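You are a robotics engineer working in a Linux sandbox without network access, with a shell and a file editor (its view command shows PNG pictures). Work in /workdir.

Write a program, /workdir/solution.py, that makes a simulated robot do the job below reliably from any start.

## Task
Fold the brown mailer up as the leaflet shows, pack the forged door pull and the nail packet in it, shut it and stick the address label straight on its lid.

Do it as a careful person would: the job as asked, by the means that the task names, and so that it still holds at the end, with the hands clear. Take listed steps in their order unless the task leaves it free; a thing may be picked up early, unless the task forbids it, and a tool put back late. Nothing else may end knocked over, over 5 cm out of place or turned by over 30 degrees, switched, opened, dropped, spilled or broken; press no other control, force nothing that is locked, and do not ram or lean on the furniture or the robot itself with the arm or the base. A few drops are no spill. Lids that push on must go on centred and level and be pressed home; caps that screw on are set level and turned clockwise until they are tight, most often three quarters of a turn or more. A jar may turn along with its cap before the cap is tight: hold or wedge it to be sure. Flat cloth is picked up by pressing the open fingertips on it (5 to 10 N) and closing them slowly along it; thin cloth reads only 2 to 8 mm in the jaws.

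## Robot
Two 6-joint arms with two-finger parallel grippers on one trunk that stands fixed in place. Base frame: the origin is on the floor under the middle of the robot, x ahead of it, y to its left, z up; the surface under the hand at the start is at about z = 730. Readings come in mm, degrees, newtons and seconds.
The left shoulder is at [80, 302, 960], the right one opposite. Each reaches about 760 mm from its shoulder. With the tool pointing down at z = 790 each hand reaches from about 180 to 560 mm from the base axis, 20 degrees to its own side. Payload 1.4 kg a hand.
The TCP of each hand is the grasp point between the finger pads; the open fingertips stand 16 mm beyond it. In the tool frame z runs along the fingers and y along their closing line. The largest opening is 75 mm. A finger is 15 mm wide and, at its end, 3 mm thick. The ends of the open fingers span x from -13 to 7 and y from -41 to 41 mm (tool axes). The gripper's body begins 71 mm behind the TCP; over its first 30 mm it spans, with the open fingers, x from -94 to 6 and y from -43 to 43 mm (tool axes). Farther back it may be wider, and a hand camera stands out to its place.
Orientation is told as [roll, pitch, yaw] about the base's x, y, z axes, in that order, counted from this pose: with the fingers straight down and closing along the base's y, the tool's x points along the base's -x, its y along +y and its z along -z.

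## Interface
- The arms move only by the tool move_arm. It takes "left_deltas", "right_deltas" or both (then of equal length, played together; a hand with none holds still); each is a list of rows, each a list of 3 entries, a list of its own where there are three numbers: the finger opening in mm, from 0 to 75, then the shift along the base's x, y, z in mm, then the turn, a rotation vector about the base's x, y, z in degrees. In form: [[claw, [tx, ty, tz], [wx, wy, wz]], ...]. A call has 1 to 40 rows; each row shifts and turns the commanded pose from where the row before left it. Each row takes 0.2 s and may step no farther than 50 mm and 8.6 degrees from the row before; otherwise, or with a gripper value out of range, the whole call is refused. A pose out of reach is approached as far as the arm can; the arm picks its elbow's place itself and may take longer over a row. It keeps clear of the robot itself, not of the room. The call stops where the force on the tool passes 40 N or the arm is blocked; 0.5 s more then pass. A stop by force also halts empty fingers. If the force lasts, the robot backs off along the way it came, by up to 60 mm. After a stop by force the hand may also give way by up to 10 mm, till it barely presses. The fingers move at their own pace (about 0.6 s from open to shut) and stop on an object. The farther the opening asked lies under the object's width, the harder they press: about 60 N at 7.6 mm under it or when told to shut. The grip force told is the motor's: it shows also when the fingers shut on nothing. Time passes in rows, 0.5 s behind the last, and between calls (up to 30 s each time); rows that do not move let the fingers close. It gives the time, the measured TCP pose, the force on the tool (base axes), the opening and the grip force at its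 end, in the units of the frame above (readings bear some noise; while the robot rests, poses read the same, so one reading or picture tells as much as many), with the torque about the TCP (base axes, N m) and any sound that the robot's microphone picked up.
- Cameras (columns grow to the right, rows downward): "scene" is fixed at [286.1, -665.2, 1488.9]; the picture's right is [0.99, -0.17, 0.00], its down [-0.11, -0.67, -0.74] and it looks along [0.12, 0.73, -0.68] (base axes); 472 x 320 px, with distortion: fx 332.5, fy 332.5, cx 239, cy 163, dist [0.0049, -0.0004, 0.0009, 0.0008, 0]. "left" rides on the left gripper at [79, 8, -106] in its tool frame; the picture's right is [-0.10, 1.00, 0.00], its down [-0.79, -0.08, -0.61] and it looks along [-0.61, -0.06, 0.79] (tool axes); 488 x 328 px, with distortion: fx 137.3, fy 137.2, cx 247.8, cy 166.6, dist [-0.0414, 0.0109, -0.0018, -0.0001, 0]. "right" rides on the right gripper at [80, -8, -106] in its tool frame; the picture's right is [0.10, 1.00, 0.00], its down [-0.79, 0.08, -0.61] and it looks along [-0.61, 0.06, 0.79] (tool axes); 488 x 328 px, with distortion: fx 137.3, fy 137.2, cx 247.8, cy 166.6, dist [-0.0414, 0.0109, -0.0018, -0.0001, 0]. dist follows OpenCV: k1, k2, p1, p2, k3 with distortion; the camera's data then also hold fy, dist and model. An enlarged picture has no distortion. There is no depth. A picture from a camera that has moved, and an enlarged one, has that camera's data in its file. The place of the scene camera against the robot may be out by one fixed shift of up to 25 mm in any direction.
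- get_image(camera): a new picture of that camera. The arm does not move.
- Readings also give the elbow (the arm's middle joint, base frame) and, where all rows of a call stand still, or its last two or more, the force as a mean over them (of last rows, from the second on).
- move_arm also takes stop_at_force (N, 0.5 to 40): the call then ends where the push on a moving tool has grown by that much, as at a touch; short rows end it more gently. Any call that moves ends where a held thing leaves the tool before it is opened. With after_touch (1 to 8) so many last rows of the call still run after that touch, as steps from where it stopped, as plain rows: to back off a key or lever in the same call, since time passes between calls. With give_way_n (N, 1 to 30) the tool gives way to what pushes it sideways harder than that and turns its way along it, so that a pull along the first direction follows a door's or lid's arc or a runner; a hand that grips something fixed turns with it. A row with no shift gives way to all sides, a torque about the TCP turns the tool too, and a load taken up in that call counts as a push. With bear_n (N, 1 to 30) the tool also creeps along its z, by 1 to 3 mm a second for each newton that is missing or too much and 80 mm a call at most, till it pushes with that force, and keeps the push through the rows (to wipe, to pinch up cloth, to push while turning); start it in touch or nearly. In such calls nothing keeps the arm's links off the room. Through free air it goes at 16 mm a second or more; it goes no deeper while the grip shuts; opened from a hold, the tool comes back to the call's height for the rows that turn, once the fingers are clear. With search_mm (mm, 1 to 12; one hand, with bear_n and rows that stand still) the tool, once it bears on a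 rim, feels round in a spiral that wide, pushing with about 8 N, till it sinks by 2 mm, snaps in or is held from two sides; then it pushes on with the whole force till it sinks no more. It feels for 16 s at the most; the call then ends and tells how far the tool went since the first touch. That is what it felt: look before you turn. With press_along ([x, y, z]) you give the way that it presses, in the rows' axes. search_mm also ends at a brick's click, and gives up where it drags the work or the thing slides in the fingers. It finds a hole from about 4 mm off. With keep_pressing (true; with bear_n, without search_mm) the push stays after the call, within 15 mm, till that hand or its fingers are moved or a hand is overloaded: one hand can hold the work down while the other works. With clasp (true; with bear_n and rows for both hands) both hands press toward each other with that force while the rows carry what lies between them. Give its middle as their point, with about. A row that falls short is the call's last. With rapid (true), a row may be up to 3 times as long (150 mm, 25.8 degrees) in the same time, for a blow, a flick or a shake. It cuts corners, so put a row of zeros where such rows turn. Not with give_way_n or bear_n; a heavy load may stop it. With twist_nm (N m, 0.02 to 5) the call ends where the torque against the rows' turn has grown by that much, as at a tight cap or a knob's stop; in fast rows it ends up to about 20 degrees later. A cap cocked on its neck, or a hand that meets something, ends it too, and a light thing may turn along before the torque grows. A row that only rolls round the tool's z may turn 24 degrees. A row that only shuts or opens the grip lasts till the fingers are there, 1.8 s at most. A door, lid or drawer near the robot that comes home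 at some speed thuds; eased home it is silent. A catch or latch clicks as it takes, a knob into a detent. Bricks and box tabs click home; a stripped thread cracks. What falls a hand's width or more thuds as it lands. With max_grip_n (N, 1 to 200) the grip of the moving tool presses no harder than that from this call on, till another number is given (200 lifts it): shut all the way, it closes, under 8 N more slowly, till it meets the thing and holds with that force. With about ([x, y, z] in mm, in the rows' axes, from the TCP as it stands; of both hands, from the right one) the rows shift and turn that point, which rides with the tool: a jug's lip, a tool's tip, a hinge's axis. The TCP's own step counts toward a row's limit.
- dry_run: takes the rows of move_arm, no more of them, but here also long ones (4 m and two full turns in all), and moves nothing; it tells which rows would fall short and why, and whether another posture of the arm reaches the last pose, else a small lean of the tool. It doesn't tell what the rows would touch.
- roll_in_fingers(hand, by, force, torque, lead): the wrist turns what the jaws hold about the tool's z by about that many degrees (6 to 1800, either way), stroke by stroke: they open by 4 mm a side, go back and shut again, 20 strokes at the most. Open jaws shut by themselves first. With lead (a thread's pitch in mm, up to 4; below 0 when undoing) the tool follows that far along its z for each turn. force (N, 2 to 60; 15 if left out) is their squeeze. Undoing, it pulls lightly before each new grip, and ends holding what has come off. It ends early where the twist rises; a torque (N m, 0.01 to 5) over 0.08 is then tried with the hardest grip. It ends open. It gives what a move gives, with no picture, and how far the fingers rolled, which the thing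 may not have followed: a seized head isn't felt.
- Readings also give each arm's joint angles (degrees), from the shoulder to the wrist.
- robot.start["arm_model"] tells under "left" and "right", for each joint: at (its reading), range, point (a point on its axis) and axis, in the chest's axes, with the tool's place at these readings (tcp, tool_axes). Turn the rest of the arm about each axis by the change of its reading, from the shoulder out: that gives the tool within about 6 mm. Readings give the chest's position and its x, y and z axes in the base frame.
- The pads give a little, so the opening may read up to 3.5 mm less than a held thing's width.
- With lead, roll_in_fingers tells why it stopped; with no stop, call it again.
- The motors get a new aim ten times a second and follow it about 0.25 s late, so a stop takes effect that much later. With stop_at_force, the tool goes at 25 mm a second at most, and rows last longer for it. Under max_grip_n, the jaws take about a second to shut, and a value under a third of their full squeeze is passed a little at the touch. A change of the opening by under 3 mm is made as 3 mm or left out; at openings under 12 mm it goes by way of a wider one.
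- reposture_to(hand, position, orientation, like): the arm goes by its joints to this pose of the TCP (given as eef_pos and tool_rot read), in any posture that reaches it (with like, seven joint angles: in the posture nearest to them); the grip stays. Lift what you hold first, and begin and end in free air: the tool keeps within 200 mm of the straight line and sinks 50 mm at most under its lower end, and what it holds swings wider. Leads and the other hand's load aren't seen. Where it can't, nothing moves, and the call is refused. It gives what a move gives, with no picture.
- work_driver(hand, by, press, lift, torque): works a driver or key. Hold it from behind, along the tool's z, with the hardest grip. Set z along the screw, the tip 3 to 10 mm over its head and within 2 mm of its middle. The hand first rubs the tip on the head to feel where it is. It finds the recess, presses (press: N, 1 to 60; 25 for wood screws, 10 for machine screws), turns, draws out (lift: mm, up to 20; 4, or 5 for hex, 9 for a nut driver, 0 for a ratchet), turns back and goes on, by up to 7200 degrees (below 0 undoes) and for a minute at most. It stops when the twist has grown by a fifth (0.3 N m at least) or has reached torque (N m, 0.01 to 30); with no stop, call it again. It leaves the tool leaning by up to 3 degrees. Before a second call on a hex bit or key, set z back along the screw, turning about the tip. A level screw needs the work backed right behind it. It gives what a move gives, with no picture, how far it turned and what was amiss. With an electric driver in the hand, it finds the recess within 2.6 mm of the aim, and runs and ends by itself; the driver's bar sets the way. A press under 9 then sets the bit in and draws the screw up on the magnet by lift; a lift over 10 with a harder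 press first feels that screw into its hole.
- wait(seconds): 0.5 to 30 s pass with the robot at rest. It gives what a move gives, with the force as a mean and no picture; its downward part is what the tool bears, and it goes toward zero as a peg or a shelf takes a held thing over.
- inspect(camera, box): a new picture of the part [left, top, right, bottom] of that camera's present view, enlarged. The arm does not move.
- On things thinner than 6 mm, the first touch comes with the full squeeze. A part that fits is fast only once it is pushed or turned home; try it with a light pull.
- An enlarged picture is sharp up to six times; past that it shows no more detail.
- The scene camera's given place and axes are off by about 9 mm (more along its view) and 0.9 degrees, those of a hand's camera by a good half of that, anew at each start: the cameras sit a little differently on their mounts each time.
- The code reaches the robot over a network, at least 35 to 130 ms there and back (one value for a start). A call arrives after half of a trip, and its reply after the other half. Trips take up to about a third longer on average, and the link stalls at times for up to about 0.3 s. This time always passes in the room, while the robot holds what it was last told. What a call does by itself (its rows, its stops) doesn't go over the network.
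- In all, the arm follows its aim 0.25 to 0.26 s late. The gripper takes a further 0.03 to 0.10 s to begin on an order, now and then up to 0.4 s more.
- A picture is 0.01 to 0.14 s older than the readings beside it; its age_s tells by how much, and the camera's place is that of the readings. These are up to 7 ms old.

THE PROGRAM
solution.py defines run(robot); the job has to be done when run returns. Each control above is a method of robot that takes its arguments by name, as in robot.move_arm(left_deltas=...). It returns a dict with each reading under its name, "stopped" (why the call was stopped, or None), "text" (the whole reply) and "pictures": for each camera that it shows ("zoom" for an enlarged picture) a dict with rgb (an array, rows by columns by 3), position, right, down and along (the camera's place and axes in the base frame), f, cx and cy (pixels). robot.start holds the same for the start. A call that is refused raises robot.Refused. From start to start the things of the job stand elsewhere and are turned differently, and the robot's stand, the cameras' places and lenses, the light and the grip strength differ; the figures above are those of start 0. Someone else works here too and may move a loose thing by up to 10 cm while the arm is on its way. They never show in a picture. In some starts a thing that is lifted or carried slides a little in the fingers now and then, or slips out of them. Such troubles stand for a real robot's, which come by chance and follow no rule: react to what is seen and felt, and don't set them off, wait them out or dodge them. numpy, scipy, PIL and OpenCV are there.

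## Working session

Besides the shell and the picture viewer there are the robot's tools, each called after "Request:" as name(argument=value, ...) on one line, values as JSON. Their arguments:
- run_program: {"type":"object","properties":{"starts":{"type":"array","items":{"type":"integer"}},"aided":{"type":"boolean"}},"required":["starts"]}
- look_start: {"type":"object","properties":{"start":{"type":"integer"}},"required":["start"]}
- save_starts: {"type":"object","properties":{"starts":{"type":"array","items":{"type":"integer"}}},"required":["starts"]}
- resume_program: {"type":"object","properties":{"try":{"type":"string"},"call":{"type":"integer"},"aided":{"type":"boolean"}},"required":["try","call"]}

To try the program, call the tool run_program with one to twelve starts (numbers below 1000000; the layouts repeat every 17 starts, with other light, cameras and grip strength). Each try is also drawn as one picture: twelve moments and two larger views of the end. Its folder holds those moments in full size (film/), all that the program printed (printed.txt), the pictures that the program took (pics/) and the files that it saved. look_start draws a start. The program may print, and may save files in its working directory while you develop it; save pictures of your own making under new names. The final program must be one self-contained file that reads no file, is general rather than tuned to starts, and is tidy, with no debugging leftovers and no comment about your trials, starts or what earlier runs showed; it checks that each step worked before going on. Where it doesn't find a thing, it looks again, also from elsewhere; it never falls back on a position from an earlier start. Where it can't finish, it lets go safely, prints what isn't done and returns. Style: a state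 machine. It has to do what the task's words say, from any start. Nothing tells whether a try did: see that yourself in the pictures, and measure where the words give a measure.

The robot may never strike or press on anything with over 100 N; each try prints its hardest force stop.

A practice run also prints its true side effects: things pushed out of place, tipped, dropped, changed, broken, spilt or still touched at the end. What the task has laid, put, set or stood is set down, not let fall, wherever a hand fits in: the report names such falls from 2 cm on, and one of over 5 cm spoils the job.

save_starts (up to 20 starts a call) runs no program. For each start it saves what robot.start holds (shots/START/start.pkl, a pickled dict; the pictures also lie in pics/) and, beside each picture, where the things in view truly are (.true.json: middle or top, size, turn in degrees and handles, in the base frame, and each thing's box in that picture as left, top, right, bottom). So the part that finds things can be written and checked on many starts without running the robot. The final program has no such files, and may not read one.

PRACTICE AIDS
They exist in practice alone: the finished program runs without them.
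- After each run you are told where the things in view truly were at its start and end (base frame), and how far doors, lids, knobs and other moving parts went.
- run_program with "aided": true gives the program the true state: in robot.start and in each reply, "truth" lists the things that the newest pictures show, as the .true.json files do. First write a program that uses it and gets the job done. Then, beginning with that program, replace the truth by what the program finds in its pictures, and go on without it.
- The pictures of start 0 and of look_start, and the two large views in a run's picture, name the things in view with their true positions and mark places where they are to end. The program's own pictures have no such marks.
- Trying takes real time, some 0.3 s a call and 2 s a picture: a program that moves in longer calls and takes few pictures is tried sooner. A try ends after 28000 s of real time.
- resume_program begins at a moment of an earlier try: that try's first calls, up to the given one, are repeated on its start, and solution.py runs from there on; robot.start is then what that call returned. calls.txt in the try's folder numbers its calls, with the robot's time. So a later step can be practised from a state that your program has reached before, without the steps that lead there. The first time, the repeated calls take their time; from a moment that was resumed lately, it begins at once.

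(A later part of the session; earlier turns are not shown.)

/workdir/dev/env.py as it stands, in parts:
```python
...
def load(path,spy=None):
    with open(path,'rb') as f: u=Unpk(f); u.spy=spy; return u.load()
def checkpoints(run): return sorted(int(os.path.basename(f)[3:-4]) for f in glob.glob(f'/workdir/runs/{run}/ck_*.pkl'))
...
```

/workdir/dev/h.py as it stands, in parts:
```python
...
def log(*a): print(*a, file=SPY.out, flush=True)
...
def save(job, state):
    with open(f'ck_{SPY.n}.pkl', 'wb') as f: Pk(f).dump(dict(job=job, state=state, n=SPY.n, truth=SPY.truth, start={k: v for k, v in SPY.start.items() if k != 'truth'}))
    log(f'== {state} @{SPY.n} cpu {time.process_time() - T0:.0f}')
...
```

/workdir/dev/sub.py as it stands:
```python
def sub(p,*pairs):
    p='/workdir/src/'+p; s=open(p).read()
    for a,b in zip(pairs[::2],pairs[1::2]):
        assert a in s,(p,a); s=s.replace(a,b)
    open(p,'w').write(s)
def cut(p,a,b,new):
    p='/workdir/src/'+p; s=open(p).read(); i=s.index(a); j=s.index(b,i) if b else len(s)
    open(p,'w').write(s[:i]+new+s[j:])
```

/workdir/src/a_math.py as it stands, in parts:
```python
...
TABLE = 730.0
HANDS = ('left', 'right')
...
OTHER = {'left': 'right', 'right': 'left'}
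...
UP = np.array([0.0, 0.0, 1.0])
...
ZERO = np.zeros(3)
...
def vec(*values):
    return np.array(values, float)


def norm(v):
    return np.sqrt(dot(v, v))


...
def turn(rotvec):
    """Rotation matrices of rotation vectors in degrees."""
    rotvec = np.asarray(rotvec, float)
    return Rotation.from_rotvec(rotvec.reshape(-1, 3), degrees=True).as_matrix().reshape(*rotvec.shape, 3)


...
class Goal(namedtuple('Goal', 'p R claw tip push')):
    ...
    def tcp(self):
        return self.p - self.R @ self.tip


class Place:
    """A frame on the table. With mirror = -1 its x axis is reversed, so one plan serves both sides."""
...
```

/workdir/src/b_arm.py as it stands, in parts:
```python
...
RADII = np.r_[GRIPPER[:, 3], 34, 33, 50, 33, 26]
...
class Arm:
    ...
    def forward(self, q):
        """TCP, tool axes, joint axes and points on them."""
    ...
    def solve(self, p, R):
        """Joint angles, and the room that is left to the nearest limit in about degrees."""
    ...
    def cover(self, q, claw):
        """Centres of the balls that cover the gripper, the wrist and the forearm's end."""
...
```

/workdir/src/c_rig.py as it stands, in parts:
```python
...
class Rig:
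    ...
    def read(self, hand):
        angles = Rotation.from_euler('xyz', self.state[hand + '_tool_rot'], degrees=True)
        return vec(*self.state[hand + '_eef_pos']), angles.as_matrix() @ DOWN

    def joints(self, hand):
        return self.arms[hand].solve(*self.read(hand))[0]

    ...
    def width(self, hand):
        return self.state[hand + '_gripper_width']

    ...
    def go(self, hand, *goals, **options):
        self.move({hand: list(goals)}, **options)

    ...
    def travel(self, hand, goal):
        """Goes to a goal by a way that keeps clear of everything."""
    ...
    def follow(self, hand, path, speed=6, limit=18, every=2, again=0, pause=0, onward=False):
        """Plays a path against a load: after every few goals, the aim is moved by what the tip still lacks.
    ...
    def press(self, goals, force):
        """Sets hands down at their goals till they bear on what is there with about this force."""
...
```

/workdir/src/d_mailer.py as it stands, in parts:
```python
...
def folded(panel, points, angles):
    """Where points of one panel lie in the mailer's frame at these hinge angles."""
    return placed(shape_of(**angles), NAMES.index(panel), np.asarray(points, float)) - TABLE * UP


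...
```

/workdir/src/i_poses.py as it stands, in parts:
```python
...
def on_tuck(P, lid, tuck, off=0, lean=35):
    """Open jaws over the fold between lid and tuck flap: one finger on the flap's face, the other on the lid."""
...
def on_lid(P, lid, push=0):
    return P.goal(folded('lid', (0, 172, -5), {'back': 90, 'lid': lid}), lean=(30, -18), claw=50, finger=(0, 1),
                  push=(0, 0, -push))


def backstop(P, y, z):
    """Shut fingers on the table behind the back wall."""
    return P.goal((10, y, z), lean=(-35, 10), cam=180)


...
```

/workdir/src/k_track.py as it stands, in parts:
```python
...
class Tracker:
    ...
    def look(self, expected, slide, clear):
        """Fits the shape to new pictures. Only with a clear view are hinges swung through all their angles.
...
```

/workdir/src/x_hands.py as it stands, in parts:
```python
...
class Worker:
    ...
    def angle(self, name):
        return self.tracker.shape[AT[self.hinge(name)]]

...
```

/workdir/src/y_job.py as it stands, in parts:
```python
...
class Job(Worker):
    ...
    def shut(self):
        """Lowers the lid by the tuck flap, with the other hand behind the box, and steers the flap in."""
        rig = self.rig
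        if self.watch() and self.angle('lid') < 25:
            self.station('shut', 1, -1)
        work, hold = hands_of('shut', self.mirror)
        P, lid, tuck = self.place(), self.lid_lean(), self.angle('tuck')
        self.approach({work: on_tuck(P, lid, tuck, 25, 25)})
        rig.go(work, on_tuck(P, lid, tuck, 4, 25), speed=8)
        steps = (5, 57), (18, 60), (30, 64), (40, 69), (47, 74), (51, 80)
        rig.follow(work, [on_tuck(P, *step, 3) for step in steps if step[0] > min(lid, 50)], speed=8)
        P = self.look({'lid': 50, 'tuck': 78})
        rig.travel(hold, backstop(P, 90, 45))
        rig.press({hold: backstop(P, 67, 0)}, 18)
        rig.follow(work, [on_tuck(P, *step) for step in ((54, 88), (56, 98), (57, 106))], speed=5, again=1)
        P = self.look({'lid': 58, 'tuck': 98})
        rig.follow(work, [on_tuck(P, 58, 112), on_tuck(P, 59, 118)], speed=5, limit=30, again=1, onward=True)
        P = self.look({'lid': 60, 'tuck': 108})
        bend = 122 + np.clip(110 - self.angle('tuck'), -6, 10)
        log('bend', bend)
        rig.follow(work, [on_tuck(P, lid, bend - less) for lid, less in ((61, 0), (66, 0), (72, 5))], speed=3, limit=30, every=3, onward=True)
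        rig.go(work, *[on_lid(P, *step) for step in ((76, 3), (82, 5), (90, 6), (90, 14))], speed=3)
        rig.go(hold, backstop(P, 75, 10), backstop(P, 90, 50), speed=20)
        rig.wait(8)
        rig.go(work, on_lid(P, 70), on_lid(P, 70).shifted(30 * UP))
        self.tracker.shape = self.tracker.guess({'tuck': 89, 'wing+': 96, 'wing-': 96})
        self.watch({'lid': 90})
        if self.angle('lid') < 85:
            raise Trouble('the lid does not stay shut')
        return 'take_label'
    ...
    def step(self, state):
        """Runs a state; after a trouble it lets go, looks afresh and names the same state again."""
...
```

```bash
cd /workdir; python3 - <<'E'
import pickle,cv2,numpy as np
from PIL import Image
ims=[]
for run,ns in (('084_start0',(707,712)),('085_start0',(706,712))):
    L={l['n']:l for l in pickle.load(open(f'runs/{run}/log.pkl','rb'))}
    ims.append(np.hstack([cv2.resize(L[n]['pic']['rgb'],(488,328)) for n in ns]))
Image.fromarray(np.vstack(ims)).save('v/m.png')
E
OMP_NUM_THREADS=1 python3 - <<'E'
import sys; sys.argv=['x']
exec(open('/workdir/dev/env.py').read())
P=Place(ZERO,0)
for s in ((51,80),(57,106),(59,118),(59,132),(66,122),(72,117)):
    g=on_tuck(P,*s); tips=[g.tcp()+g.R@vec(1,k*19,16)-TABLE*UP for k in (1,-1)]; A={'back':90,'lid':s[0],'tuck':s[1]}
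    print(s,*tips,'fold',folded('lid',(0,209.5,0),A),'tip',folded('tuck',(0,253.3,0),A),'z',g.R[:,2].round(2)*100)
E
```

```text
(51, 80) [  0.  -50.7  99.4] [ -0.  -13.3 106. ] fold [  0.  -27.2 118.1] tip [  0.  -60.3  89.3] z [-57.  14. -81.]
(57, 106) [  0.  -43.7  80.9] [ -0.  -11.2 100.6] fold [  0.  -33.6 109.2] tip [  0.  -46.4  67.3] z [-57.  42. -70.]
(59, 118) [  0.  -38.4  76.2] [-0.  -4.4 93.2] fold [  0.  -35.6 106.1] tip [  0.  -37.9  62.4] z [-57.  36. -73.]
(59, 132) [  0.  -31.1  76.4] [-0.   5.2 87.5] fold [  0.  -35.6 106.1] tip [  0.  -27.2  63.1] z [-57.  24. -78.]
(66, 122) [  0.  -38.6  64.9] [-0.  -6.  84.5] fold [  0.  -41.5  94.8] tip [  0.  -35.4  51.4] z [-57.  42. -70.]
(72, 117) [  0.  -42.   54.8] [ -0.  -13.   79.3] fold [  0.  -45.4  84.6] tip [  0.  -38.5  41.3] z [-57.  53. -63.]
```

View /workdir/v/m.png

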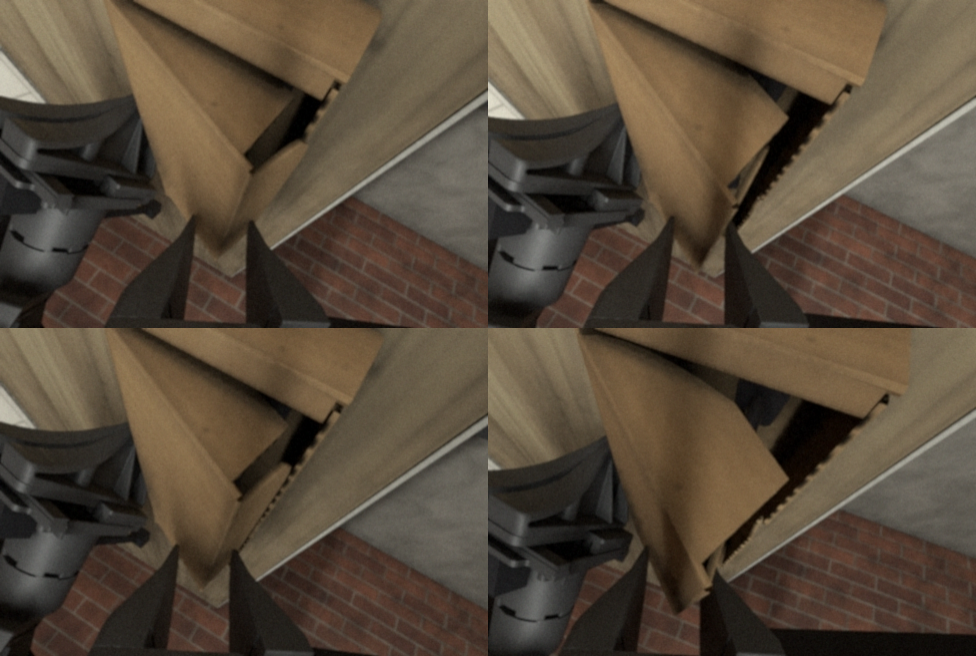

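```bash
cd /workdir; export OMP_NUM_THREADS=1; cat > /tmp/e.py <<'E'
exec(open('/workdir/dev/sub.py').read())
cut('y_job.py',"        steps = (5, 57), (18, 60)","        rig.go(work, *[on_lid(P, *step)","""        steps = (5, 57), (18, 60), (30, 64), (39, 69), (45, 74), (48, 79)
        rig.follow(work, [on_tuck(P, *step, 3) for step in steps if step[0] > min(lid, 47)], speed=8)
        P = self.look({'lid': 50, 'tuck': 74})
        rig.travel(hold, backstop(P, 90, 45))
        rig.press({hold: backstop(P, 67, 0)}, 18)
        rig.follow(work, [on_tuck(P, *step) for step in ((51, 88), (53, 98), (54, 104))], speed=5, again=1)
        P, bend = self.look({'lid': 58, 'tuck': 97}), 104
        while self.angle('tuck') < 108 and bend < 126:
            more = np.clip(111 - self.angle('tuck'), 5, 9)
            bend += more
            rig.follow(work, [on_tuck(P, 56, bend)], speed=3, onward=True)
            P = self.look({'lid': self.angle('lid') - 1, 'tuck': self.angle('tuck') + more})
        log('bend', bend)
        rig.follow(work, [on_tuck(P, lid, bend + more) for lid, more in ((60, 3), (66, 4), (72, -1))], speed=3, every=3, onward=True)
""")
E
python3 /tmp/e.py; RES="083_start0:669" STOP=take_label TRIES=1 ./b; ./tr 083_start13 466 482; ./tr 083_start14 130 175
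```

```text
467 watch:68/face:77 lF[3 -2 2] g75.0 rF[1 -1 1] g75.0;468 watch:68/face:77 lF[1 -1 1] g75.0 rF[3 6 2] g75.0;#471 watch (385,134,-80) fr90 ba89 li-4 tu6 fe+90 be+90 o+90 t+80 i+99 fe-90 be-89 o-89 t-92 i-87 ERR [-0.4 0.6 0.5] 0.81;472 views_of:193/face:77 lF[-9 0 0] g75.0 rF[1 4 0] g75.0;474 views_of:193/face:77 lF[-5 -3 2] g75.0 rF[2 3 -1] g75.0;476 views_of:193/face:77 lF[0 -1 3] g75.0 rF[1 2 0] g75.0;478 views_of:193/face:77 lF[-5 5 0] g75.0 rF[2 2 1] g75.0;479 face:79/retire:175 lF[-5 5 0] g75.0 rF[1 1 1] g75.0;TROUBLE pack right hand out of reach, approached as far as the arm can;480 let_go:88 lF[-5 4 0] g75.0 rF[0 2 0] g75.0;481 let_go:88 lF[-6 5 0] g75.0 rF[1 2 0] g75.0;TROUBLE #481 pack: right hand out of reach, approached as far as the arm can [('step', 725), ('let_go', 88)];
130 watch:68/face:77 lF[-4 -2 -1] g36.1 rF[0 0 -1] g75.0;131 watch:68/face:77 lF[3 2 2] g75.0 rF[1 1 -2] g75.0;#134 watch (298,156,-1) li11 ERR [0.8 -0.7 0.1] 0.72;== front_wall @134 cpu 35;#137 watch (298,156,-1) li11 ERR [0.8 -0.7 0.1] 0.76;138 front_wall:374/approach:172 lF[3 2 1] g75.0 rF[4 3 -4] g0.0;139 front_wall:374/approach:172 lF[-1 0 2] g0.0 rF[3 2 -4] g0.0;140 front_wall:375 lF[0 0 2] g0.0 rF[3 1 -3] g0.0;141 front_wall:375 lF[0 0 7] g0.0 rF[2 2 -3] g0.0;142 front_wall:375 lF[-2 1 14] g0.0 rF[2 2 -3] g0.0;143 front_wall:375 lF[-1 0 17] g0.0 rF[1 2 -4] g0.0;144 front_wall:376 lF[1 1 5] g0.0 rF[2 0 -4] g0.0 stopped in row 7 (right hand): the force on the tool passed its limit at 40 N (the readings are from after the stop); the commanded pose is now the measured one;TROUBLE front_wall stopped in row 7 (right hand): the force on the tool passed its limit at 40 N (the readings are from after the stop); the commanded pose is now the measured one;145 let_go:88 lF[1 0 4] g0.0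 rF[-3 -2 5] g0.0;146 let_go:90 lF[0 1 4] g0.0 rF[1 2 -5] g0.0;147 let_go:88 lF[1 1 -4] g0.0 rF[1 2 -4] g0.0;148 let_go:90 lF[2 1 -3] g0.0 rF[1 2 -5] g0.0;== front_wall @148 cpu 36;149 watch:68/face:77 lF[3 1 -2] g0.0 rF[0 -1 -3] g75.0;150 watch:68/face:77 lF[0 0 -3] g74.4 rF[0 -1 -3] g75.0;#153 watch (298,156,-2) li10 ERR [0.4 -1.3 0.7] 0.77;154 front_wall:374/approach:172 lF[0 0 -2] g74.4 rF[0 0 3] g0.0;155 front_wall:374/approach:172 lF[1 0 2] g0.0 rF[0 1 4] g0.0;156 front_wall:375 lF[-3 1 3] g0.0 rF[0 0 3] g0.0;157 front_wall:375 lF[0 0 10] g0.0 rF[0 1 1] g0.0;158 front_wall:375 lF[1 0 13] g0.0 rF[1 0 2] g0.0;159 front_wall:375 lF[-2 0 15] g0.0 rF[1 1 1] g0.0;160 front_wall:376 lF[0 0 15] g0.0 rF[0 -3 5] g0.0;161 front_wall:377 lF[0 1 1] g0.0 rF[-2 -3 4] g0.0;162 front_wall:378 lF[0 2 6] g0.0 rF[-1 -2 2] g0.0;163 front_wall:378 lF[0 5 18] g0.0 rF[0 -2 3] g0.0;164 front_wall:378 lF[2 7 18] g0.0 rF[0 -1 2] g0.0;165 front_wall:378 lF[0 5 21] g0.0 rF[0 -2 1] g0.0;166 front_wall:378 lF[0 2 22] g0.0 rF[0 -2 1] g0.0;167 front_wall:378 lF[1 2 21] g0.0 rF[-2 -3 1] g0.0;168 front_wall:378 lF[-1 3 22] g0.0 rF[-1 -2 2] g0.0;169 front_wall:378 lF[3 7 24] g0.0 rF[0 -2 1] g0.0;#172 front_wall (298,155,-2) fr30 li10 ERR [-0.4 -0.2 0.5] 0.70;173 front_wall:380 lF[1 5 25] g0.0 rF[1 2 -5] g0.0;TROUBLE front_wall right hand out of reach, approached as far as the arm can;174 let_go:88 lF[2 5 26] g0.0 rF[2 3 -5] g0.0;TROUBLE #174 front_wall: right hand out of reach, approached as far as the arm can [('step', 725), ('let_go', 88)];
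```

Request:
resume_program(try="083_start0", call=669, aided=false)

```text
start 0: the program ran to its end; ended at 1363 s after 63 calls; force stops 0; side effects: none; picture: runs/086_start0/film.png
truly, at the start (base frame, mm): brown mailer middle [461.0, 122.0, 731.0], turned -144.0 degrees; forged door pull middle [532.0, 425.0, 744.0], turned -133.0 degrees; brown mailer inside top [463.0, 119.0, 733.0], turned -144.0 degrees; nail packet middle [419.0, 307.0, 739.0], turned 31.0 degrees; address label middle [386.0, -305.0, 805.0], turned -126.0 degrees; brown mailer right inner wall middle [322.0, 22.0, 731.0], turned to 0.0 degrees (shut 90.0, open 0.0); brown mailer right wall top middle [345.0, 39.0, 731.0], turned to 0.0 degrees (shut 90.0, open 0.0); brown mailer right outer wall middle [369.0, 56.0, 731.0], turned to -0.0 degrees (shut 90.0, open 0.0); brown mailer right back ear middle [419.0, -4.0, 731.0], turned to 0.0 degrees (shut 90.0, open 0.0); brown mailer front wall middle [415.0, 187.0, 731.0], turned to 0.0 degrees (shut 90.0, open 0.0); brown mailer left front ear middle [503.0, 249.0, 731.0], turned to -0.0 degrees (shut 90.0, open 0.0); brown mailer right front ear middle [327.0, 122.0, 731.0], turned to -0.0 degrees (shut 90.0, open 0.0); brown mailer right lid wing middle [477.0, -62.0, 731.0], turned to 0.0 degrees (shut 90.0, open 0.0); brown mailer left outer wall middle [553.0, 189.0, 731.0], turned to -0.0 degrees (shut 90.0, open 0.0); brown mailer left wall top middle [577.0, 206.0, 731.0], turned to 0.0 degrees (shut 90.0, open 0.0); brown mailer back wall middle [508.0, 58.0, 731.0], turned to -0.0 degrees (shut 90.0, open 0.0)
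truly, at the end (base frame, mm): brown mailer middle [391.0, 47.0, 731.0], turned -91.0 degrees; forged door pull middle [372.0, 46.0, 747.0], turned 90.0 degrees; address label middle [386.0, -305.0, 805.0], turned -126.0 degrees; brown mailer tuck flap middle [338.0, 48.0, 838.0], turned to 51.1 degrees (shut 90.0, open 0.0); brown mailer left lid wing middle [391.0, 123.0, 799.0], turned to 94.3 degrees (shut 90.0, open 0.0); brown mailer lid middle [401.0, 47.0, 813.0], turned to 52.8 degrees (shut 90.0, open 0.0); brown mailer left wall top middle [392.0, 132.0, 783.0], turned to 84.3 degrees (shut 90.0, open 0.0); brown mailer right lid wing middle [388.0, -28.0, 799.0], turned to 96.2 degrees (shut 90.0, open 0.0); brown mailer right wall top middle [389.0, -38.0, 783.0], turned to 80.6 degrees (shut 90.0, open 0.0); brown mailer left outer wall middle [392.0, 135.0, 757.0], turned to 89.5 degrees (shut 90.0, open 0.0); brown mailer front wall middle [337.0, 48.0, 757.0], turned to 90.8 degrees (shut 90.0, open 0.0); brown mailer right inner wall middle [389.0, -34.0, 759.0], turned to 98.5 degrees (shut 90.0, open 0.0); brown mailer right outer wall middle [389.0, -42.0, 757.0], turned to 89.5 degrees (shut 90.0, open 0.0); brown mailer back wall middle [444.0, 46.0, 757.0], turned to 91.3 degrees (shut 90.0, open 0.0); label feeder middle [435.0, -341.0, 767.0], turned -126.0 degrees; mailer leaflet middle [815.0, 181.0, 863.0], turned -78.0 degrees
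truly, parts that move: brown mailer right inner wall turns from 90 (shut) to 0 (open) degrees: 0 at the start, 0 to 98.5 on the way, 98.5 at the end; brown mailer right wall top turns from 90 (shut) to 0 (open) degrees: 0 at the start, 0 to 80.6 on the way, 80.6 at the end; brown mailer right outer wall turns from 90 (shut) to 0 (open) degrees: -0 at the start, -0 to 89.5 on the way, 89.5 at the end; brown mailer right back ear turns from 90 (shut) to 0 (open) degrees: 0 at the start, 0 to 0 on the way, 0 at the end; brown mailer front wall turns from 90 (shut) to 0 (open) degrees: 0 at the start, 0 to 91.6 on the way, 90.8 at the end; brown mailer left front ear turns from 90 (shut) to 0 (open) degrees: -0 at the start, -0 to 89.5 on the way, 89.5 at the end; brown mailer right front ear turns from 90 (shut) to 0 (open) degrees: -0 at the start, -0 to 89.5 on the way, 89.5 at the end; brown mailer right lid wing turns from 90 (shut) to 0 (open) degrees: 0 at the start, 0 to 96.3 on the way, 96.2 at the end
resumes ('083_start0', 669)
shut: the lid does not stay shut
shut @732 cpu 28 wall 166
```

```bash
cd /workdir; ./tr 086_start0 691 730 | sed -E 's/\(.{3,120}ERR//g'; python3 - <<'E'
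import pickle,cv2,numpy as np
from PIL import Image
np.set_printoptions(precision=0,suppress=True)
K=pickle.load(open('runs/086_start0/looks.pkl','rb')); L={l['n']:l for l in pickle.load(open('runs/086_start0/log.pkl','rb'))}
ks=[k for k in K if 'watch' not in k['where']]
for k in ks: print(k['n'],k['got'][:7])
ims=[cv2.resize(L[k['n']-1]['pic']['rgb'],(400,268)) for k in ks]
while len(ims)%3: ims.append(ims[0]*0)
Image.fromarray(np.vstack([np.hstack(ims[k:k+3]) for k in range(0,len(ims),3)])).save('v/m.png')
E
```

```text
691 shut:603/approach:172 lF[4 4 1] g74.9 rF[-1 0 0] g38.1;692 shut:604 lF[4 4 1] g74.9 rF[7 7 1] g38.1;693 shut:606 lF[4 3 1] g74.9 rF[7 3 1] g37.8;694 shut:606 lF[2 4 1] g74.9 rF[5 4 2] g37.8;695 shut:606 lF[2 3 0] g74.9 rF[0 -1 4] g38.1;#698 shut  [-34.9 -41.8 2.6] 0.52 lid:50 tuck:18 BAD;699 shut:608 lF[-6 3 2] g0.0 rF[-1 -2 4] g38.1;700 shut:609 lF[7 -3 -4] g0.0 rF[-1 -2 4] g38.1;701 shut:609 lF[-4 3 12] g0.0 rF[-2 -2 3] g38.1;702 shut:609 lF[1 3 15] g0.0 rF[-1 -2 3] g38.1;703 shut:610 lF[1 3 14] g0.0 rF[-5 0 4] g38.1;704 shut:610 lF[1 2 15] g0.0 rF[-9 -6 3] g38.5;705 shut:610 lF[1 3 16] g0.0 rF[-9 -5 3] g38.5;#708 shut  [-34.1 -41.7 2.4] 0.58 lid:67 tuck:32 BAD;709 shut:615 lF[1 2 14] g0.0 rF[-10 -6 4] g38.5;#712 shut  [-34.4 -40.7 2.3] 0.57 lid:72 tuck:31 BAD;713 shut:615 lF[-1 4 14] g0.0 rF[-12 -5 5] g38.5;#716 shut  [-34.7 -40.4 2.4] 0.60 lid:73 tuck:31 BAD;717 shut:615 lF[-2 6 14] g0.0 rF[-12 -6 5] g38.5;#720 shut  [-35. -40.2 2.4] 0.59 lid:74 tuck:32 BAD;bend 131.0;721 shut:618 lF[-2 4 14] g0.0 rF[-11 -6 16] g38.8;722 shut:619 lF[0 4 13] g0.0 rF[-10 -6 26] g50.0;723 shut:620 lF[0 -1 -3] g0.0 rF[-10 -6 25] g50.0;724 wait shut:621 lF[1 0 -3] g0.0 rF[-8 -5 25] g50.0;725 shut:622 lF[2 -2 -2] g0.0 rF[0 1 -4] g50.0;726 watch:68/face:77 lF[2 -1 -2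] g0.0 rF[1 0 -4] g74.9;727 watch:68/face:77 lF[6 -3 0] g74.9 rF[1 1 -2] g74.9;#730 watch  [-29. -40.8 1.2] 0.64 lid:57 tuck:-8 BAD;TROUBLE shut the lid does not stay shut;
698 [378.  47. -90.  90.  90.  47.  68.]
708 [379.  47. -90.  90.  90.  64.  82.]
712 [378.  48. -90.  90.  90.  69.  81.]
716 [378.  48. -90.  90.  90.  71.  81.]
720 [378.  48. -90.  90.  90.  71.  82.]
```

View /workdir/v/m.png

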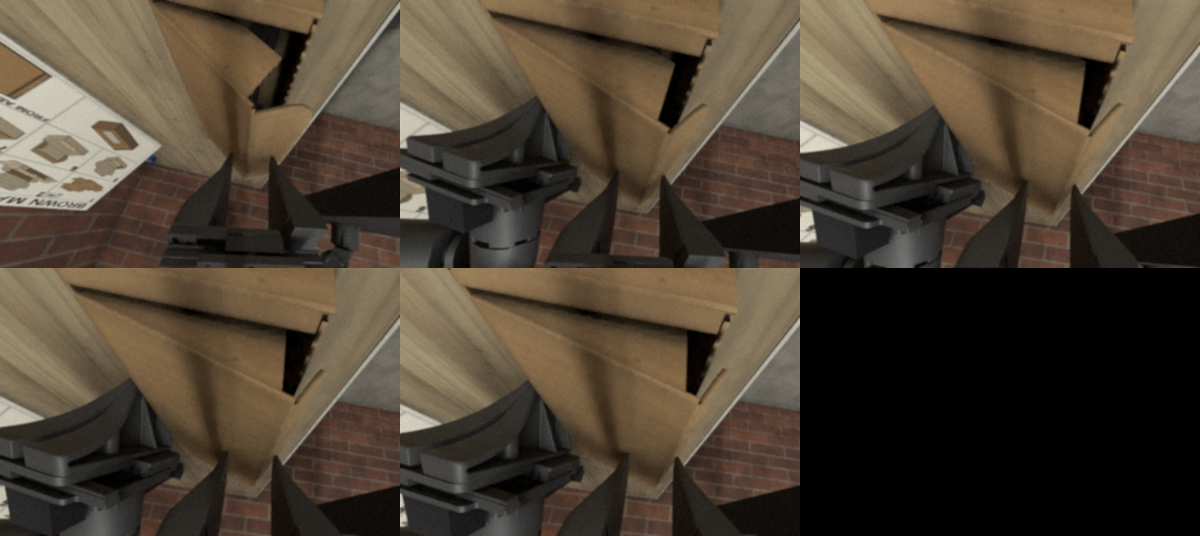

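```bash
cd /workdir; cat dev/st.py; cat src/j_plan.py
```

```text
exec(open('/workdir/dev/env.py').read())
def benches():
    for n in SURVEYED:
        f = f'/workdir/v/bench{n}.pkl'
        if not os.path.exists(f):
            rig, eyes, V, T = surveyed(n); b = Bench(rig, V, {'pull': T['forged door pull'], 'packet': T['nail packet'], 'label': T['address label']})
            rig.robot = None; rig.state = {k: v for k, v in rig.state.items() if k != 'pictures'}
            with open(f, 'wb') as o: Pk(o).dump((b, eyes.flat()))
        yield (n, *load(f))
def why(b, stage, m, shape, place):
    pairs = STAGES[stage].poses(Place(ZERO, 0, m)); fixed = cKDTree(b.fixed()); out = []
    for hand, goals in zip(hands_of(stage, m), zip(*pairs)):
        arm = b.rig.arms[hand]; p, R = poses_at(place[None], goals); lee, balls = posture(arm, p, R); q, room = arm.solve(p, R)
        free = clearance(fixed, balls, RADII)[0]; tr = (in_bounds(balls) - RADII).min(-1)[0]
        out.append(f'{hand}: room {room.min():.0f}@{room.argmin()} bounds {tr.min():.0f}@{tr.argmin()} free {free.min():.0f}@{free.argmin()}')
    return ' '.join(out) + f' rim {clearance(fixed, carried(place[None], rim_of(shape)))[0]:.0f}'


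# ---------------------------------------------------------------- where to work

# A stage's poses, the yaw that suits it, and the hand that works, with the place's mirror at 1.
Stage = namedtuple('Stage', 'poses yaw hand')
STAGES = {'walls': Stage(wall_poses, -180, 'left'), 'side': Stage(side_poses, -90, 'right'),
          'wing': Stage(wing_poses, -90, 'right'), 'tuck': Stage(tuck_poses, -90, 'right'),
          'shut': Stage(shut_poses, -90, 'right')}
# A way to take the label: the hand, the fingers' turn toward the label's long side, and their slope.
Pinch = namedtuple('Pinch', 'hand turn slope')


def hands_of(stage, mirror):
    hand = STAGES[stage].hand
    return (hand, OTHER[hand])[::mirror]


def carried(places, points):
    """Points given for the mailer at the origin, with the mailer at each of these places (x, y, yaw)."""
    return points @ inverse(Rz(places[..., 2])) + places[..., None, :] * [1, 1, 0]


def poses_at(places, goals):
    return (carried(places, np.array([goal.tcp() for goal in goals])),
            Rz(places[:, None, 2]) @ np.array([goal.R for goal in goals]))


def posture(arm, p, R, claw=40):
    """The leeway that an arm has from its limits and from the trunk in these poses, and the balls that cover it."""
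    q, room = arm.solve(p, R)
    read = 2 * q - arm.bent(q, arm.errors)
    balls = arm.cover(read, claw)
    trunk = (in_bounds(balls) - RADII).min(-1)
    return np.minimum(np.minimum(room, arm.room(read)) - 3, trunk / 2), arm.cover(q, claw)


def apart(balls, others):
    return (norm(balls[..., :, None, :] - others[..., None, :, :]) - RADII[:, None] - RADII).min((-1, -2))


def clearance(tree, points, radii=0):
    return (tree.query(points, distance_upper_bound=85)[0].clip(0, 85) - radii).min(-1)


def rim_of(shape):
    return placed(np.r_[0, 0, 0, shape[3:]], RIM_PANEL[::3], RIM[::3])


def assess(rig, stage, mirror, shape, places, trees):
    """The arms' least leeway through a stage at each place, and how far it all keeps from each tree's points."""
    pairs = STAGES[stage].poses(Place(ZERO, 0, mirror))
    leeways, balls = zip(*[posture(rig.arms[hand], *poses_at(places, goals))
                           for hand, goals in zip(hands_of(stage, mirror), zip(*pairs))])
    rim = carried(places, rim_of(shape))
    return (np.min(leeways, (0, 2)), apart(*balls).min(1),
            [np.minimum(clearance(tree, rim), clearance(tree, np.concatenate(balls, 1), RADII).min(1)) for tree in trees])


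class Bench:
    """What stands on the bench, and where there is room to work."""

    def __init__(self, rig, views, places):
        self.rig, self.places, self.edge = rig, places, near_edge(views)
        self.furniture = furniture(views, places['label'])

    def fixed(self):
        return np.r_[self.furniture, outline_of('label', self.places['label'])]

    def loose(self):
        return {name: outline_of(name, place) for name, place in self.places.items() if name != 'label'}

    def points(self, without=None):
        return np.concatenate([self.fixed(), *[points for name, points in self.loose().items() if name != without]])

    def stations(self, stage, mirror, shape):
        """Places for a stage, the present one first; the merit of each; and which loose things are in its way."""
        fixed, loose = cKDTree(self.fixed()), {name: cKDTree(points) for name, points in self.loose().items()}
        usual = vec(380, 40, STAGES[stage].yaw if mirror > 0 else 180 - STAGES[stage].yaw)

        def rate(places):
            leeway, gap, (free, *others) = assess(self.rig, stage, mirror, shape, places, [fixed, *loose.values()])
            blocked = {name: room < 12 for name, room in zip(loose, others)}
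            footing = carried(places, grid((-60, 60), (-54, 54), [0]))[..., 0].min(1) - self.edge + 5
            odd = np.hypot(norm((places - usual)[:, :2]) / 60, wrap(places - usual)[:, 2] / 12)
            far = np.hypot(norm((places - shape[:3])[:, :2]) / 150, wrap(places - shape[:3])[:, 2] / 45)
            merit = np.min([leeway, (free - 8) / 2, footing], 0).clip(None, 10) + gap.clip(None, 8) / 2 - odd - far
            if stage == 'shut':
                merit += np.max(list(self.labelling(places).values()), 0) - 8
            return places, merit - 3 * sum(blocked.values()), blocked

        places = usual + grid(np.arange(-80, 81, 20), np.arange(-180, 281, 20), span(48, 8))
        pairs = STAGES[stage].poses(Place(ZERO, 0, mirror))
        for hand, goals in zip(hands_of(stage, mirror), zip(*pairs)):
            places = places[self.rig.arms[hand].solve(*poses_at(places, goals))[1].min(1) > 2]
        places, merit, _ = rate(np.r_[[shape[:3]], places[clearance(fixed, carried(places, rim_of(shape))) > 8]])
        nearby = places[np.argsort(-merit)[:3], None] + grid(span(7, 7), span(7, 7), span(3, 3))
        return rate(np.r_[places[:1], nearby.reshape(-1, 3)])

    def labelling(self, places):
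        """How well each way of taking the label suits, with the shut box at each of these places."""
        label, fixed, merits = self.places['label'], cKDTree(self.fixed()), {}
        feeder = cKDTree(np.r_[self.furniture, label.world(grid(span(60, 6), np.arange(2, 120, 6), np.arange(0, 76, 6)))])
        for hand, arm in self.rig.arms.items():
            L, P = Place(label.xy, label.yaw, -SIDE[hand]), Place(ZERO, 0, -SIDE[hand])
            dabs = [dab(P, -38, 15), dab(P, 38, 2)]
            helper = posture(self.rig.arms[OTHER[hand]], *poses_at(places, dabs), 24)[0].min(1)
            for angle in range(25, 101, 10):
                pinches = [Pinch(hand, angle, slope) for slope in range(12, 40, 5)]
                goals = [label_pinch(L, pinch, *step) for pinch in pinches for step in ((36, 95), (30, 73), (0, 73), (8, 105))]
                leeway, balls = posture(arm, *poses_at(ZERO[None], goals), 26)
                reach = np.minimum(leeway, clearance(feeder, balls[..., 10:, :], RADII[10:]) + 5).reshape(-1, 4).min(1)
                merit = reach.clip(None, 8) - np.arange(len(pinches)) ** 2 / 5 - abs(angle - 70) / 15
                pinch = pinches[merit.argmax()]
                lays = [label_lay(P, pinch, 70, back=20), label_lay(P, pinch, 6), label_lay(P, pinch, 10, out=45)]
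                leeway, balls = posture(arm, *poses_at(places, lays), 10)
                room = np.minimum(np.minimum(leeway, clearance(fixed, balls, RADII)).min(1), helper)
                merits[pinch] = merit.max() + (room - 8).clip(None, 0)
        return merits

    def way(self, shape, end):
        """Two straight legs that take the mailer to a place, and the loose things that lie in their way."""
        start, rim = shape[:3], rim_of(shape)
        fixed, loose = cKDTree(self.fixed()), {name: cKDTree(points) for name, points in self.loose().items()}
        detours = grid(span(125, 25), span(175, 25), span(45, 15))
        vias = between(start, end).mean(0) + detours[np.argsort(norm(detours * (1, 1, 3)))]
        least = min(12, clearance(fixed, carried(np.stack([start, end]), rim)).min() - 3)
        vias = vias[(vias[:, 0] > max(self.edge + 40, 270)) & (clearance(fixed, carried(vias, rim)) > least)]
        ways = []
        for via in [end, *vias[:150]]:
            legs = between(start, via), between(via, end)
            swept = carried(np.concatenate(legs), rim)
            if clearance(fixed, swept).min() > least:
                ways.append((legs, [name for name, tree in loose.items() if clearance(tree, swept[2:]).min() < 9]))
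                if not ways[-1][1] or len(ways) > 25:
                    break
        if not ways:
            raise Trouble('no way to move the mailer')
        return min(ways, key=lambda way: len(way[1]))

    def parking(self, name, swept):
        """A place to the side for a loose thing, away from these points."""
        side = np.sign(self.places[name].xy[1])
        places = grid(np.arange(self.edge + 90, 520, 20), side * np.arange(380, 521, 20), [0])
        outline = carried(places, outline_of(name, Place(ZERO, 0))[::5])
        room = np.minimum(clearance(cKDTree(self.points(without=name)), outline), clearance(cKDTree(swept), outline))
        return Place(places[(room + abs(places[:, 1]) / 8 - abs(places[:, 0] - 360) / 30).argmax()], 0)


def between(start, end):
    """Places along the straight way from one to another."""
    step = np.r_[(end - start)[:2], wrap(end[2] - start[2])]
    return start + np.linspace(0, 1, int(norm(step / (12, 12, 3))) + 2)[:, None] * step
```

```bash
cd /workdir; cat src/b_arm.py | sed -n 1,125p
```

```text
# ---------------------------------------------------------------- arms

JOINTS = [0, 1, 3, 4, 5, 6]
JOINT_STIFFNESS = vec(250, 300, 300, 30, 25, 9)     # of the motors, N m per radian
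LAG = vec(0.07, 0.25, 0.2, 0.45, 0.55, 0.5)         # by which friction makes each joint trail, degrees
MOST_DROOP = 2.5                                    # a joint that rests farther off has been given another aim
FLEX = vec(0.05, 0.05, 0.15, 0.35, 0.35, 0.35)      # behind the encoders, degrees per N m
# An arm's errors: joint offsets, sag under its weight, play, and the shift and turn of its root and its camera.
OFFSET, SAG, PLAY, ROOT, MOUNT = (slice(first, first + 6) for first in range(0, 30, 6))
USUAL_ERRORS = np.r_[0, -1, 0.5, 0.2, -0.3, -0.3, 0, 0.08, 0.12, 0.36, 0.11, 0.1, 0, 0, 0, 0.08, 0.06, 0.7,
                     9, 0, -1, 0, -0.1, 0, np.zeros(6)]
ERROR_SPREAD = np.r_[0.9, 0.9, 0.9, 2.2, 2.2, 2.2, 0.01, 0.05, 0.1, 0.15, 0.15, 0.2, 0.01, 0.01, 0.01, 0.1, 0.1, 0.4,
                     7, 6, 3, 0.15, 0.15, 0.4, 5, 5, 5, 0.5, 0.5, 0.5]
# Balls that cover the gripper: centre in the tool frame, radius, and the side to which they open.
GRIPPER = vec(*[(*ball, side) for side in (1, -1) for ball in (
    (1, 0, 12, 5), (-5, 0, -6, 12), (-15, 0, -28, 20), (-30, 0, -52, 24), (-70, 0, -56, 18))],
    *[(x, y, -84, 15, 0) for x in (-8, -44, -80) for y in (29, -29)],
    (-43, 0, -115, 32, 0), (35, 0, -125, 10, 0), (86, 0, -122, 19, 0))
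RADII = np.r_[GRIPPER[:, 3], 34, 33, 50, 33, 26]


def in_bounds(points):
    """About how far points lie from the room that the robot keeps free round its trunk, and from the bench's ends."""
    x, y, z = np.moveaxis(points, -1, 0)
    return np.minimum(np.max([x - 165, abs(y) - 400, z - 960], 0), 665 - abs(y))


class Arm:
    """Kinematics of one arm, and the map between its readings and where it truly is. All of it takes batches."""

    def __init__(self, start, hand):
        model = start['arm_model'][hand]
        chest, origin = np.array(start['chest axes']).T, np.array(start['chest position'])
        self.q0 = np.array(model['at'])[JOINTS]
        self.range = np.array(model['range'])[JOINTS]
        self.points = np.array(model['point'])[JOINTS] @ chest.T + origin
        self.axes = unit(np.array(model['axis'])[JOINTS] @ chest.T)
        self.p0 = chest @ model['tcp'] + origin
        self.R0 = turn(turn_of(chest @ np.array(model['tool_axes']).T))
        P, A = self.points, self.axes
        wrist = P[4] + A[4] * ((P[5] - P[4]) @ A[4])
        self.shoulder = P[0]
        self.lengths = norm((P[1] - P[0])[:2]), norm(P[2] - P[1]), norm(P[3] - P[2]), norm(wrist - P[3])
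        self.wrist = self.R0.T @ (wrist - self.p0)
        self.zero = np.zeros(6)
        self.zero = self.q0 - self.solve(self.p0, self.R0)[0]
        self.errors = USUAL_ERRORS.copy()

    def forward(self, q):
        """TCP, tool axes, joint axes and points on them."""
        R, t, axes, points = np.broadcast_to(np.eye(3), (*q.shape[:-1], 3, 3)), ZERO, [], []
        for k, (axis, point) in enumerate(zip(self.axes, self.points)):
            axes.append(R @ axis)
            points.append(R @ point + t)
            R = R @ about(axis, q[..., k] - self.q0[k])
            t = points[-1] - R @ point
        return R @ self.p0 + t, R @ self.R0, np.stack(axes, -2), np.stack(points, -2)

    def solve(self, p, R):
        """Joint angles, and the room that is left to the nearest limit in about degrees."""
        r0, l1, l2, l3 = self.lengths
        sense = np.sign(self.axes[0, 2])
        wrist = p + R @ self.wrist
        out = unit((wrist - self.shoulder) * [1, 1, 0])
        z = R[..., 2]
        side = np.arcsin(np.clip(dot(z, np.cross(UP, out)), -1, 1))
        pitch = np.arctan2(dot(z, out), z[..., 2]) % (2 * np.pi)
        s, c = np.sin(pitch)[..., None], np.cos(pitch)[..., None]
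        across = s * UP - c * out
        reach = wrist - l3 * (s * out + c * UP) - vec(*self.shoulder[:2], self.points[1, 2]) - r0 * out
        length = np.minimum(norm(reach), l1 + l2 - 1e-6)
        bend = np.arccos(np.clip((length ** 2 - l1 ** 2 - l2 ** 2) / (2 * l1 * l2), -1, 1))
        lift = np.arctan2(dot(reach, out), reach[..., 2]) - np.arcsin(np.minimum(l2 * np.sin(bend) / length, 1))
        roll = np.arctan2(dot(R[..., 1], across), -dot(R[..., 0], across))
        q = self.zero + np.degrees(np.stack([sense * np.radians(azimuth(out)), lift, bend, pitch - lift - bend,
                                             -sense * side, sense * roll], -1))
        return q, np.minimum(self.room(q), 0.7 * (l1 + l2 - norm(reach)))

    def room(self, q):
        return np.minimum(q - self.range[:, 0], self.range[:, 1] - q).min(-1)

    def cover(self, q, claw):
        """Centres of the balls that cover the gripper, the wrist and the forearm's end."""
        p, R, _, P = self.forward(q)
        wrist, knuckle = p + R @ self.wrist, P[..., 3, :]
        back = unit(P[..., 2, :] - knuckle)
        links = [wrist, wrist + 70 * unit(P[..., 4, :] - wrist), *[knuckle + k * back for k in (-9, 70, 130)]]
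        gripper = GRIPPER[:, :3] + GRIPPER[:, 4:] * vec(0, claw / 2, 0)
        return np.concatenate([p[..., None, :] + gripper @ inverse(R), np.stack(links, -2)], -2)

    def torques(self, q, load=ZERO):
        """Joint torques from the arm's weight and from a load at the TCP."""
        p, R, A, P = self.forward(q)
        masses = [(1, 1.3, P[..., 1:3, :].mean(-2)), (2, 1.0, P[..., 2:4, :].mean(-2)), (3, 0.45, P[..., 4, :]),
                  (4, 0.4, P[..., 5, :]), (5, 0.6, p + R @ vec(-43, 0, -90))]
        weight = sum(dot(A, np.cross(centre[..., None, :] - P, -9.81e-3 * mass * UP)) * (np.arange(6) <= link)
                     for link, mass, centre in masses)
        return weight, dot(A, np.cross(p[..., None, :] - P, load / 1000))

    def bent(self, q, errors, load=ZERO):
        """The true joint angles at these readings."""
        weight, extra = self.torques(q, load)
        return (q + errors[..., OFFSET] + errors[..., SAG] * weight + FLEX * extra
                + errors[..., PLAY] * np.tanh((weight + extra) / 0.03))

    def truly(self, q, errors, load=ZERO):
        """Where the tool truly is at these readings."""
        p, R = self.forward(self.bent(q, errors, load))[:2]
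        swing, middle = turn(errors[..., ROOT][..., 3:]), vec(380, 0, TABLE)
        return apply(swing, p - middle) + middle + errors[..., ROOT][..., :3], swing @ R

    def reading(self, goal):
        """The joint angles to aim at for a goal."""
        p, R = goal.tcp(), goal.R
        for _ in range(4):
            q, room = self.solve(p, R)
            if room < -15:
                raise Trouble('a pose is out of reach')
            got, axes = self.truly(q, self.errors)
            p, R = p + goal.tcp() - got, goal.R @ axes.T @ R
        q = self.solve(p, R)[0]
        _, _, A, P = self.forward(q)
        return q + np.degrees(dot(A, np.cross(p + R @ goal.tip - P, goal.push / 1000)) / JOINT_STIFFNESS)
```

```bash
cd /workdir; export OMP_NUM_THREADS=1; cat > dev/oor.py <<'E'
import sys; ARGS=sys.argv[1:]; sys.argv=sys.argv[:1]
exec(open('/workdir/dev/env.py').read())
for run in ARGS:
    M=pickle.load(open(f'/workdir/runs/{run}/moves.pkl','rb')); job=load(f'/workdir/runs/{run}/ck_{checkpoints(run)[1]}.pkl')['job']; rig=job.rig; c=0
    for i,m in enumerate(M):
        for key in [k for k in m['r'] if 'out of reach' in k]:
            h=key.split()[0]; c+=1
            if c>2: continue
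            rows=m['k'].get(h+'_deltas'); print(run,m['n'],m['tag'],h,m['r'][key], 'rows',rows and len(rows))
            print('  before',M[i-1]['r'][h+'_joint angles'],'after',m['r'][h+'_joint angles'],m['r'][h+'_eef_pos'])
            if rows:
                p,R=m['cmd'][h]; Q=[]
                for _,d,w in rows: p=p+d; R=turn(vec(*w))@R; q,room=rig.arms[h].solve(p,R); Q.append((q,room))
                k=np.argmin([r for q,r in Q]); print('  worst row',k,Q[k],'last',Q[-1],p)
E
python3 dev/oor.py 083_start{13,14,8}
```

```text
083_start13 478 pack left row 2 (row 2: the arm would meet the other arm; short by 2.0 mm and 4.0 degrees) rows 7
  before [40.1, 37.2, 0.0, 85.4, 58.8, 101.0, -36.3] after [40.6, 39.1, 0.0, 82.3, 62.2, 100.4, -45.1] [388.8, 97.8, 859.1]
  worst row 3 (array([ 41.1,  41.8,  78.7,  67.3,  97.9, -61.8]), np.float64(20.67354820956956)) last (array([ 41.1,  41.8,  78.7,  67.3,  97.9, -61.8]), np.float64(20.67354820956956)) [390.4  93.6 855.4]
083_start13 479 pack right row 1 (row 1: the arm would meet the other arm; short by 19.0 mm and 6.0 degrees) rows 25
  before [71.9, 5.7, 0.0, 113.8, 19.0, 105.1, -93.3] after [71.9, 5.7, 0.0, 113.8, 19.0, 105.1, -93.3] [278.0, 90.3, 988.9]
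  worst row 21 (array([ -41.7,   18.6,   82.7,   76.5,   69.7, -100.6]), np.float64(11.470395759818132)) last (array([ -41.7,   18.6,   82.7,   76.5,   69.7, -100.6]), np.float64(11.470395759818132)) [ 350.6 -535.1  976.6]
083_start14 173 front_wall right row 2 (row 2: the arm would meet the robot's body; short by 5.0 mm and 0.0 degrees) rows 2
  before [43.4, 47.2, 0.0, 130.1, -45.1, 56.7, 59.0] after [43.3, 47.1, 0.0, 130.4, -45.5, 56.7, 59.0] [275.7, 71.6, 752.0]
  worst row 1 (array([ 43. ,  45.8, 132.5, -48.2,  55.4,  60.4]), np.float64(39.800177680187986)) last (array([ 43. ,  45.8, 132.5, -48.2,  55.4,  60.4]), np.float64(39.800177680187986)) [271.9  69.9 762.8]
083_start14 174 front_wall right row 1 (row 1: the arm would meet the robot's body; short by 5.0 mm and 1.0 degrees) rows 2
  before [43.3, 47.1, 0.0, 130.4, -45.5, 56.7, 59.0] after [43.3, 47.1, 0.0, 130.4, -45.5, 56.7, 59.0] [275.7, 71.5, 752.0]
  worst row 0 (array([ 43.6,  47.1, 130.1, -46. ,  56.1,  60.6]), np.float64(42.0133771133977)) last (array([ 43.6,  47.1, 130.1, -46. ,  56.1,  60.6]), np.float64(42.0133771133977)) [274.   75.8 755.7]
083_start8 264 ears right row 4 (row 4: the arm would meet the other arm; short by 20.0 mm and 5.0 degrees) rows 16
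  before [70.7, 1.8, 0.0, 104.6, 39.1, 108.2, -76.7] after [61.9, 11.3, 0.0, 107.1, 33.3, 97.6, -62.3] [305.7, 31.9, 939.6]
  worst row 0 (array([ 67.7,   5.3, 105.4,  36.6, 104.2, -71.8]), np.float64(46.21673296191713)) last (array([ 49.4,  32.7,  96.8,  28.1,  73.1, -31.1]), np.float64(59.914637254824214)) [330.1  56.5 836.5]
083_start8 392 ears right row 2 (row 2: the arm would meet the robot's body; short by 13.0 mm and 0.0 degrees) rows 3
  before [53.4, 32.6, 0.0, 116.2, -13.9, 73.9, 66.5] after [53.3, 38.1, 0.0, 117.0, -19.2, 73.3, 66.6] [278.5, 138.4, 799.2]
  worst row 0 (array([ 53.1,  36.9, 115.8, -17.4,  72.3,  66.2]), np.float64(51.77466102537116)) last (array([ 52.9,  45.1, 115.4, -25. ,  71.7,  66.1]), np.float64(51.89683869326285)) [281.  142.9 766.7]
```

```bash
cd /workdir; export OMP_NUM_THREADS=1; cat > dev/oor.py <<'E'
import sys,glob; ARGS=sys.argv[1:]; sys.argv=sys.argv[:1]
exec(open('/workdir/dev/env.py').read())
def segs(arm,q):
    p,R,A,P=arm.forward(q); return np.concatenate([np.linspace(P[1],P[2],12),np.linspace(P[2],P[3],12)])
for run in ARGS:
    try: M=pickle.load(open(f'/workdir/runs/{run}/moves.pkl','rb')); job=load(f'/workdir/runs/{run}/ck_{checkpoints(run)[1]}.pkl')['job']
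    except Exception: continue
    rig=job.rig; seen=None; oks=[]
    for i,m in enumerate(M):
        rig.state=m['r']; Q={h:rig.joints(h) for h in HANDS}; B={h:rig.arms[h].cover(Q[h],rig.width(h)) for h in HANDS}
        d=norm(B['left'][:,None]-B['right'])-RADII[:,None]-RADII; keys=[k for k in m['r'] if 'out of reach' in k]
        tr={h:np.max([B[h][:,0]-165,abs(B[h][:,1])-400,B[h][:,2]-960],0)-RADII for h in HANDS}
        if not keys: oks.append((d.min(),min(t.min() for t in tr.values())))
        for key in keys:
            h=key.split()[0]; o=OTHER[h]; why='arm' if 'other arm' in m['r'][key] else 'body' if 'body' in m['r'][key] else m['r'][key]
            if seen is not None and abs(Q[h]-seen).max()<1: continue
            seen=Q[h]; s=f"{run} {m['n']} {m['tag']} {h} {why} {m['r'][key].split(';')[-1][10:]}"
            if why=='arm':
                f={k:norm(B[k][:,None]-segs(rig.arms[OTHER[k]],Q[OTHER[k]]))-RADII[:,None] for k in HANDS}
                print(s,'balls',round(d.min()),np.unravel_index(d.argmin(),d.shape),*[f'{k} ball-link {f[k].min():.0f} {np.unravel_index(f[k].argmin(),f[k].shape)}' for k in HANDS])
            else: print(s,'trunk',round(tr[h].min()),tr[h].argmin(),B[h][tr[h].argmin()])
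    print(run,'least ok',np.min(oks,0),end=' | ')
E
python3 dev/oor.py $(ls runs | grep -E '^08[0-3]') 2>&1 | sed 's/np.int64//g'
```

```text
080_start5 least ok [21.7 20.1] | 081_start10 161 raise_lid left row 1 (row 1: the arm can't take that pose from this posture; short by 0.0 mm and 3.0 degrees) 0.0 mm and 3.0 degrees) trunk 77 18 [ 261.4  153.5 1023.2]
081_start10 least ok [20.3  5.5] | 081_start12 least ok [15.7 13.4] | 081_start14 104 front_wall right body 4.0 mm and 5.0 degrees) trunk -3 18 [180.5 -98.2 874.2]
081_start14 113 front_wall right body 5.0 mm and 1.0 degrees) trunk -5 18 [179.3 -93.1 868.5]
081_start14 122 front_wall right body 3.0 mm and 1.0 degrees) trunk -6 18 [178.2 -88.4 877.8]
081_start14 130 front_wall right body 7.0 mm and 2.0 degrees) trunk -4 18 [179.8 -91.5 873.5]
081_start14 139 front_wall right body 14.0 mm and 6.0 degrees) trunk -4 18 [ 179.9 -100.2  866.3]
081_start14 least ok [37.  -6.1] | 081_start3 least ok [-10.5  -5.9] | 081_start5 least ok [-6.8  0.7] | 081_start7 least ok [-10.7  14.9] | 082_start10 least ok [37.7  6.2] | 083_start0 least ok [-6.  3.] | 083_start1 least ok [6.  5.4] | 083_start11 least ok [ 0.2 -1.5] | 083_start12 least ok [-11.6   6.4] | 083_start13 478 pack left arm 2.0 mm and 4.0 degrees) balls 27 ((21), (18)) left ball-link 166 ((23), (23)) right ball-link 61 ((18), (21))
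083_start13 479 pack right arm 19.0 mm and 6.0 degrees) balls 27 ((21), (18)) left ball-link 165 ((23), (23)) right ball-link 61 ((18), (21))
083_start13 least ok [ 5.7 -1.8] | 083_start14 173 front_wall right body 5.0 mm and 0.0 degrees) trunk -3 18 [180.6 -25.  814.4]
083_start14 least ok [25.9 -4.4] | 083_start15 202 raise_lid left row 1 (row 1: the arm can't take that pose from this posture; short by 0.0 mm and 3.0 degrees) 0.0 mm and 3.0 degrees) trunk 96 18 [ 280.1  201.2 1023.7]
083_start15 least ok [15.6  2.2] | 083_start16 least ok [-5.6 -1.6] | 083_start2 least ok [-10.2  -2.4] | 083_start4 least ok [-3.6 -3.5] | 083_start6 least ok [18.  -1.5] | 083_start8 264 ears right arm 20.0 mm and 5.0 degrees) balls 19 ((15), (20)) left ball-link 150 ((15), (23)) right ball-link 167 ((20), (23))
083_start8 392 ears right body 13.0 mm and 0.0 degrees) trunk -11 18 [173.5  65.1 875.8]
083_start8 410 ears right body 21.0 mm and 0.0 degrees) trunk -5 18 [178.6  59.5 861.3]
083_start8 least ok [-10.3  -9.6] | 
```

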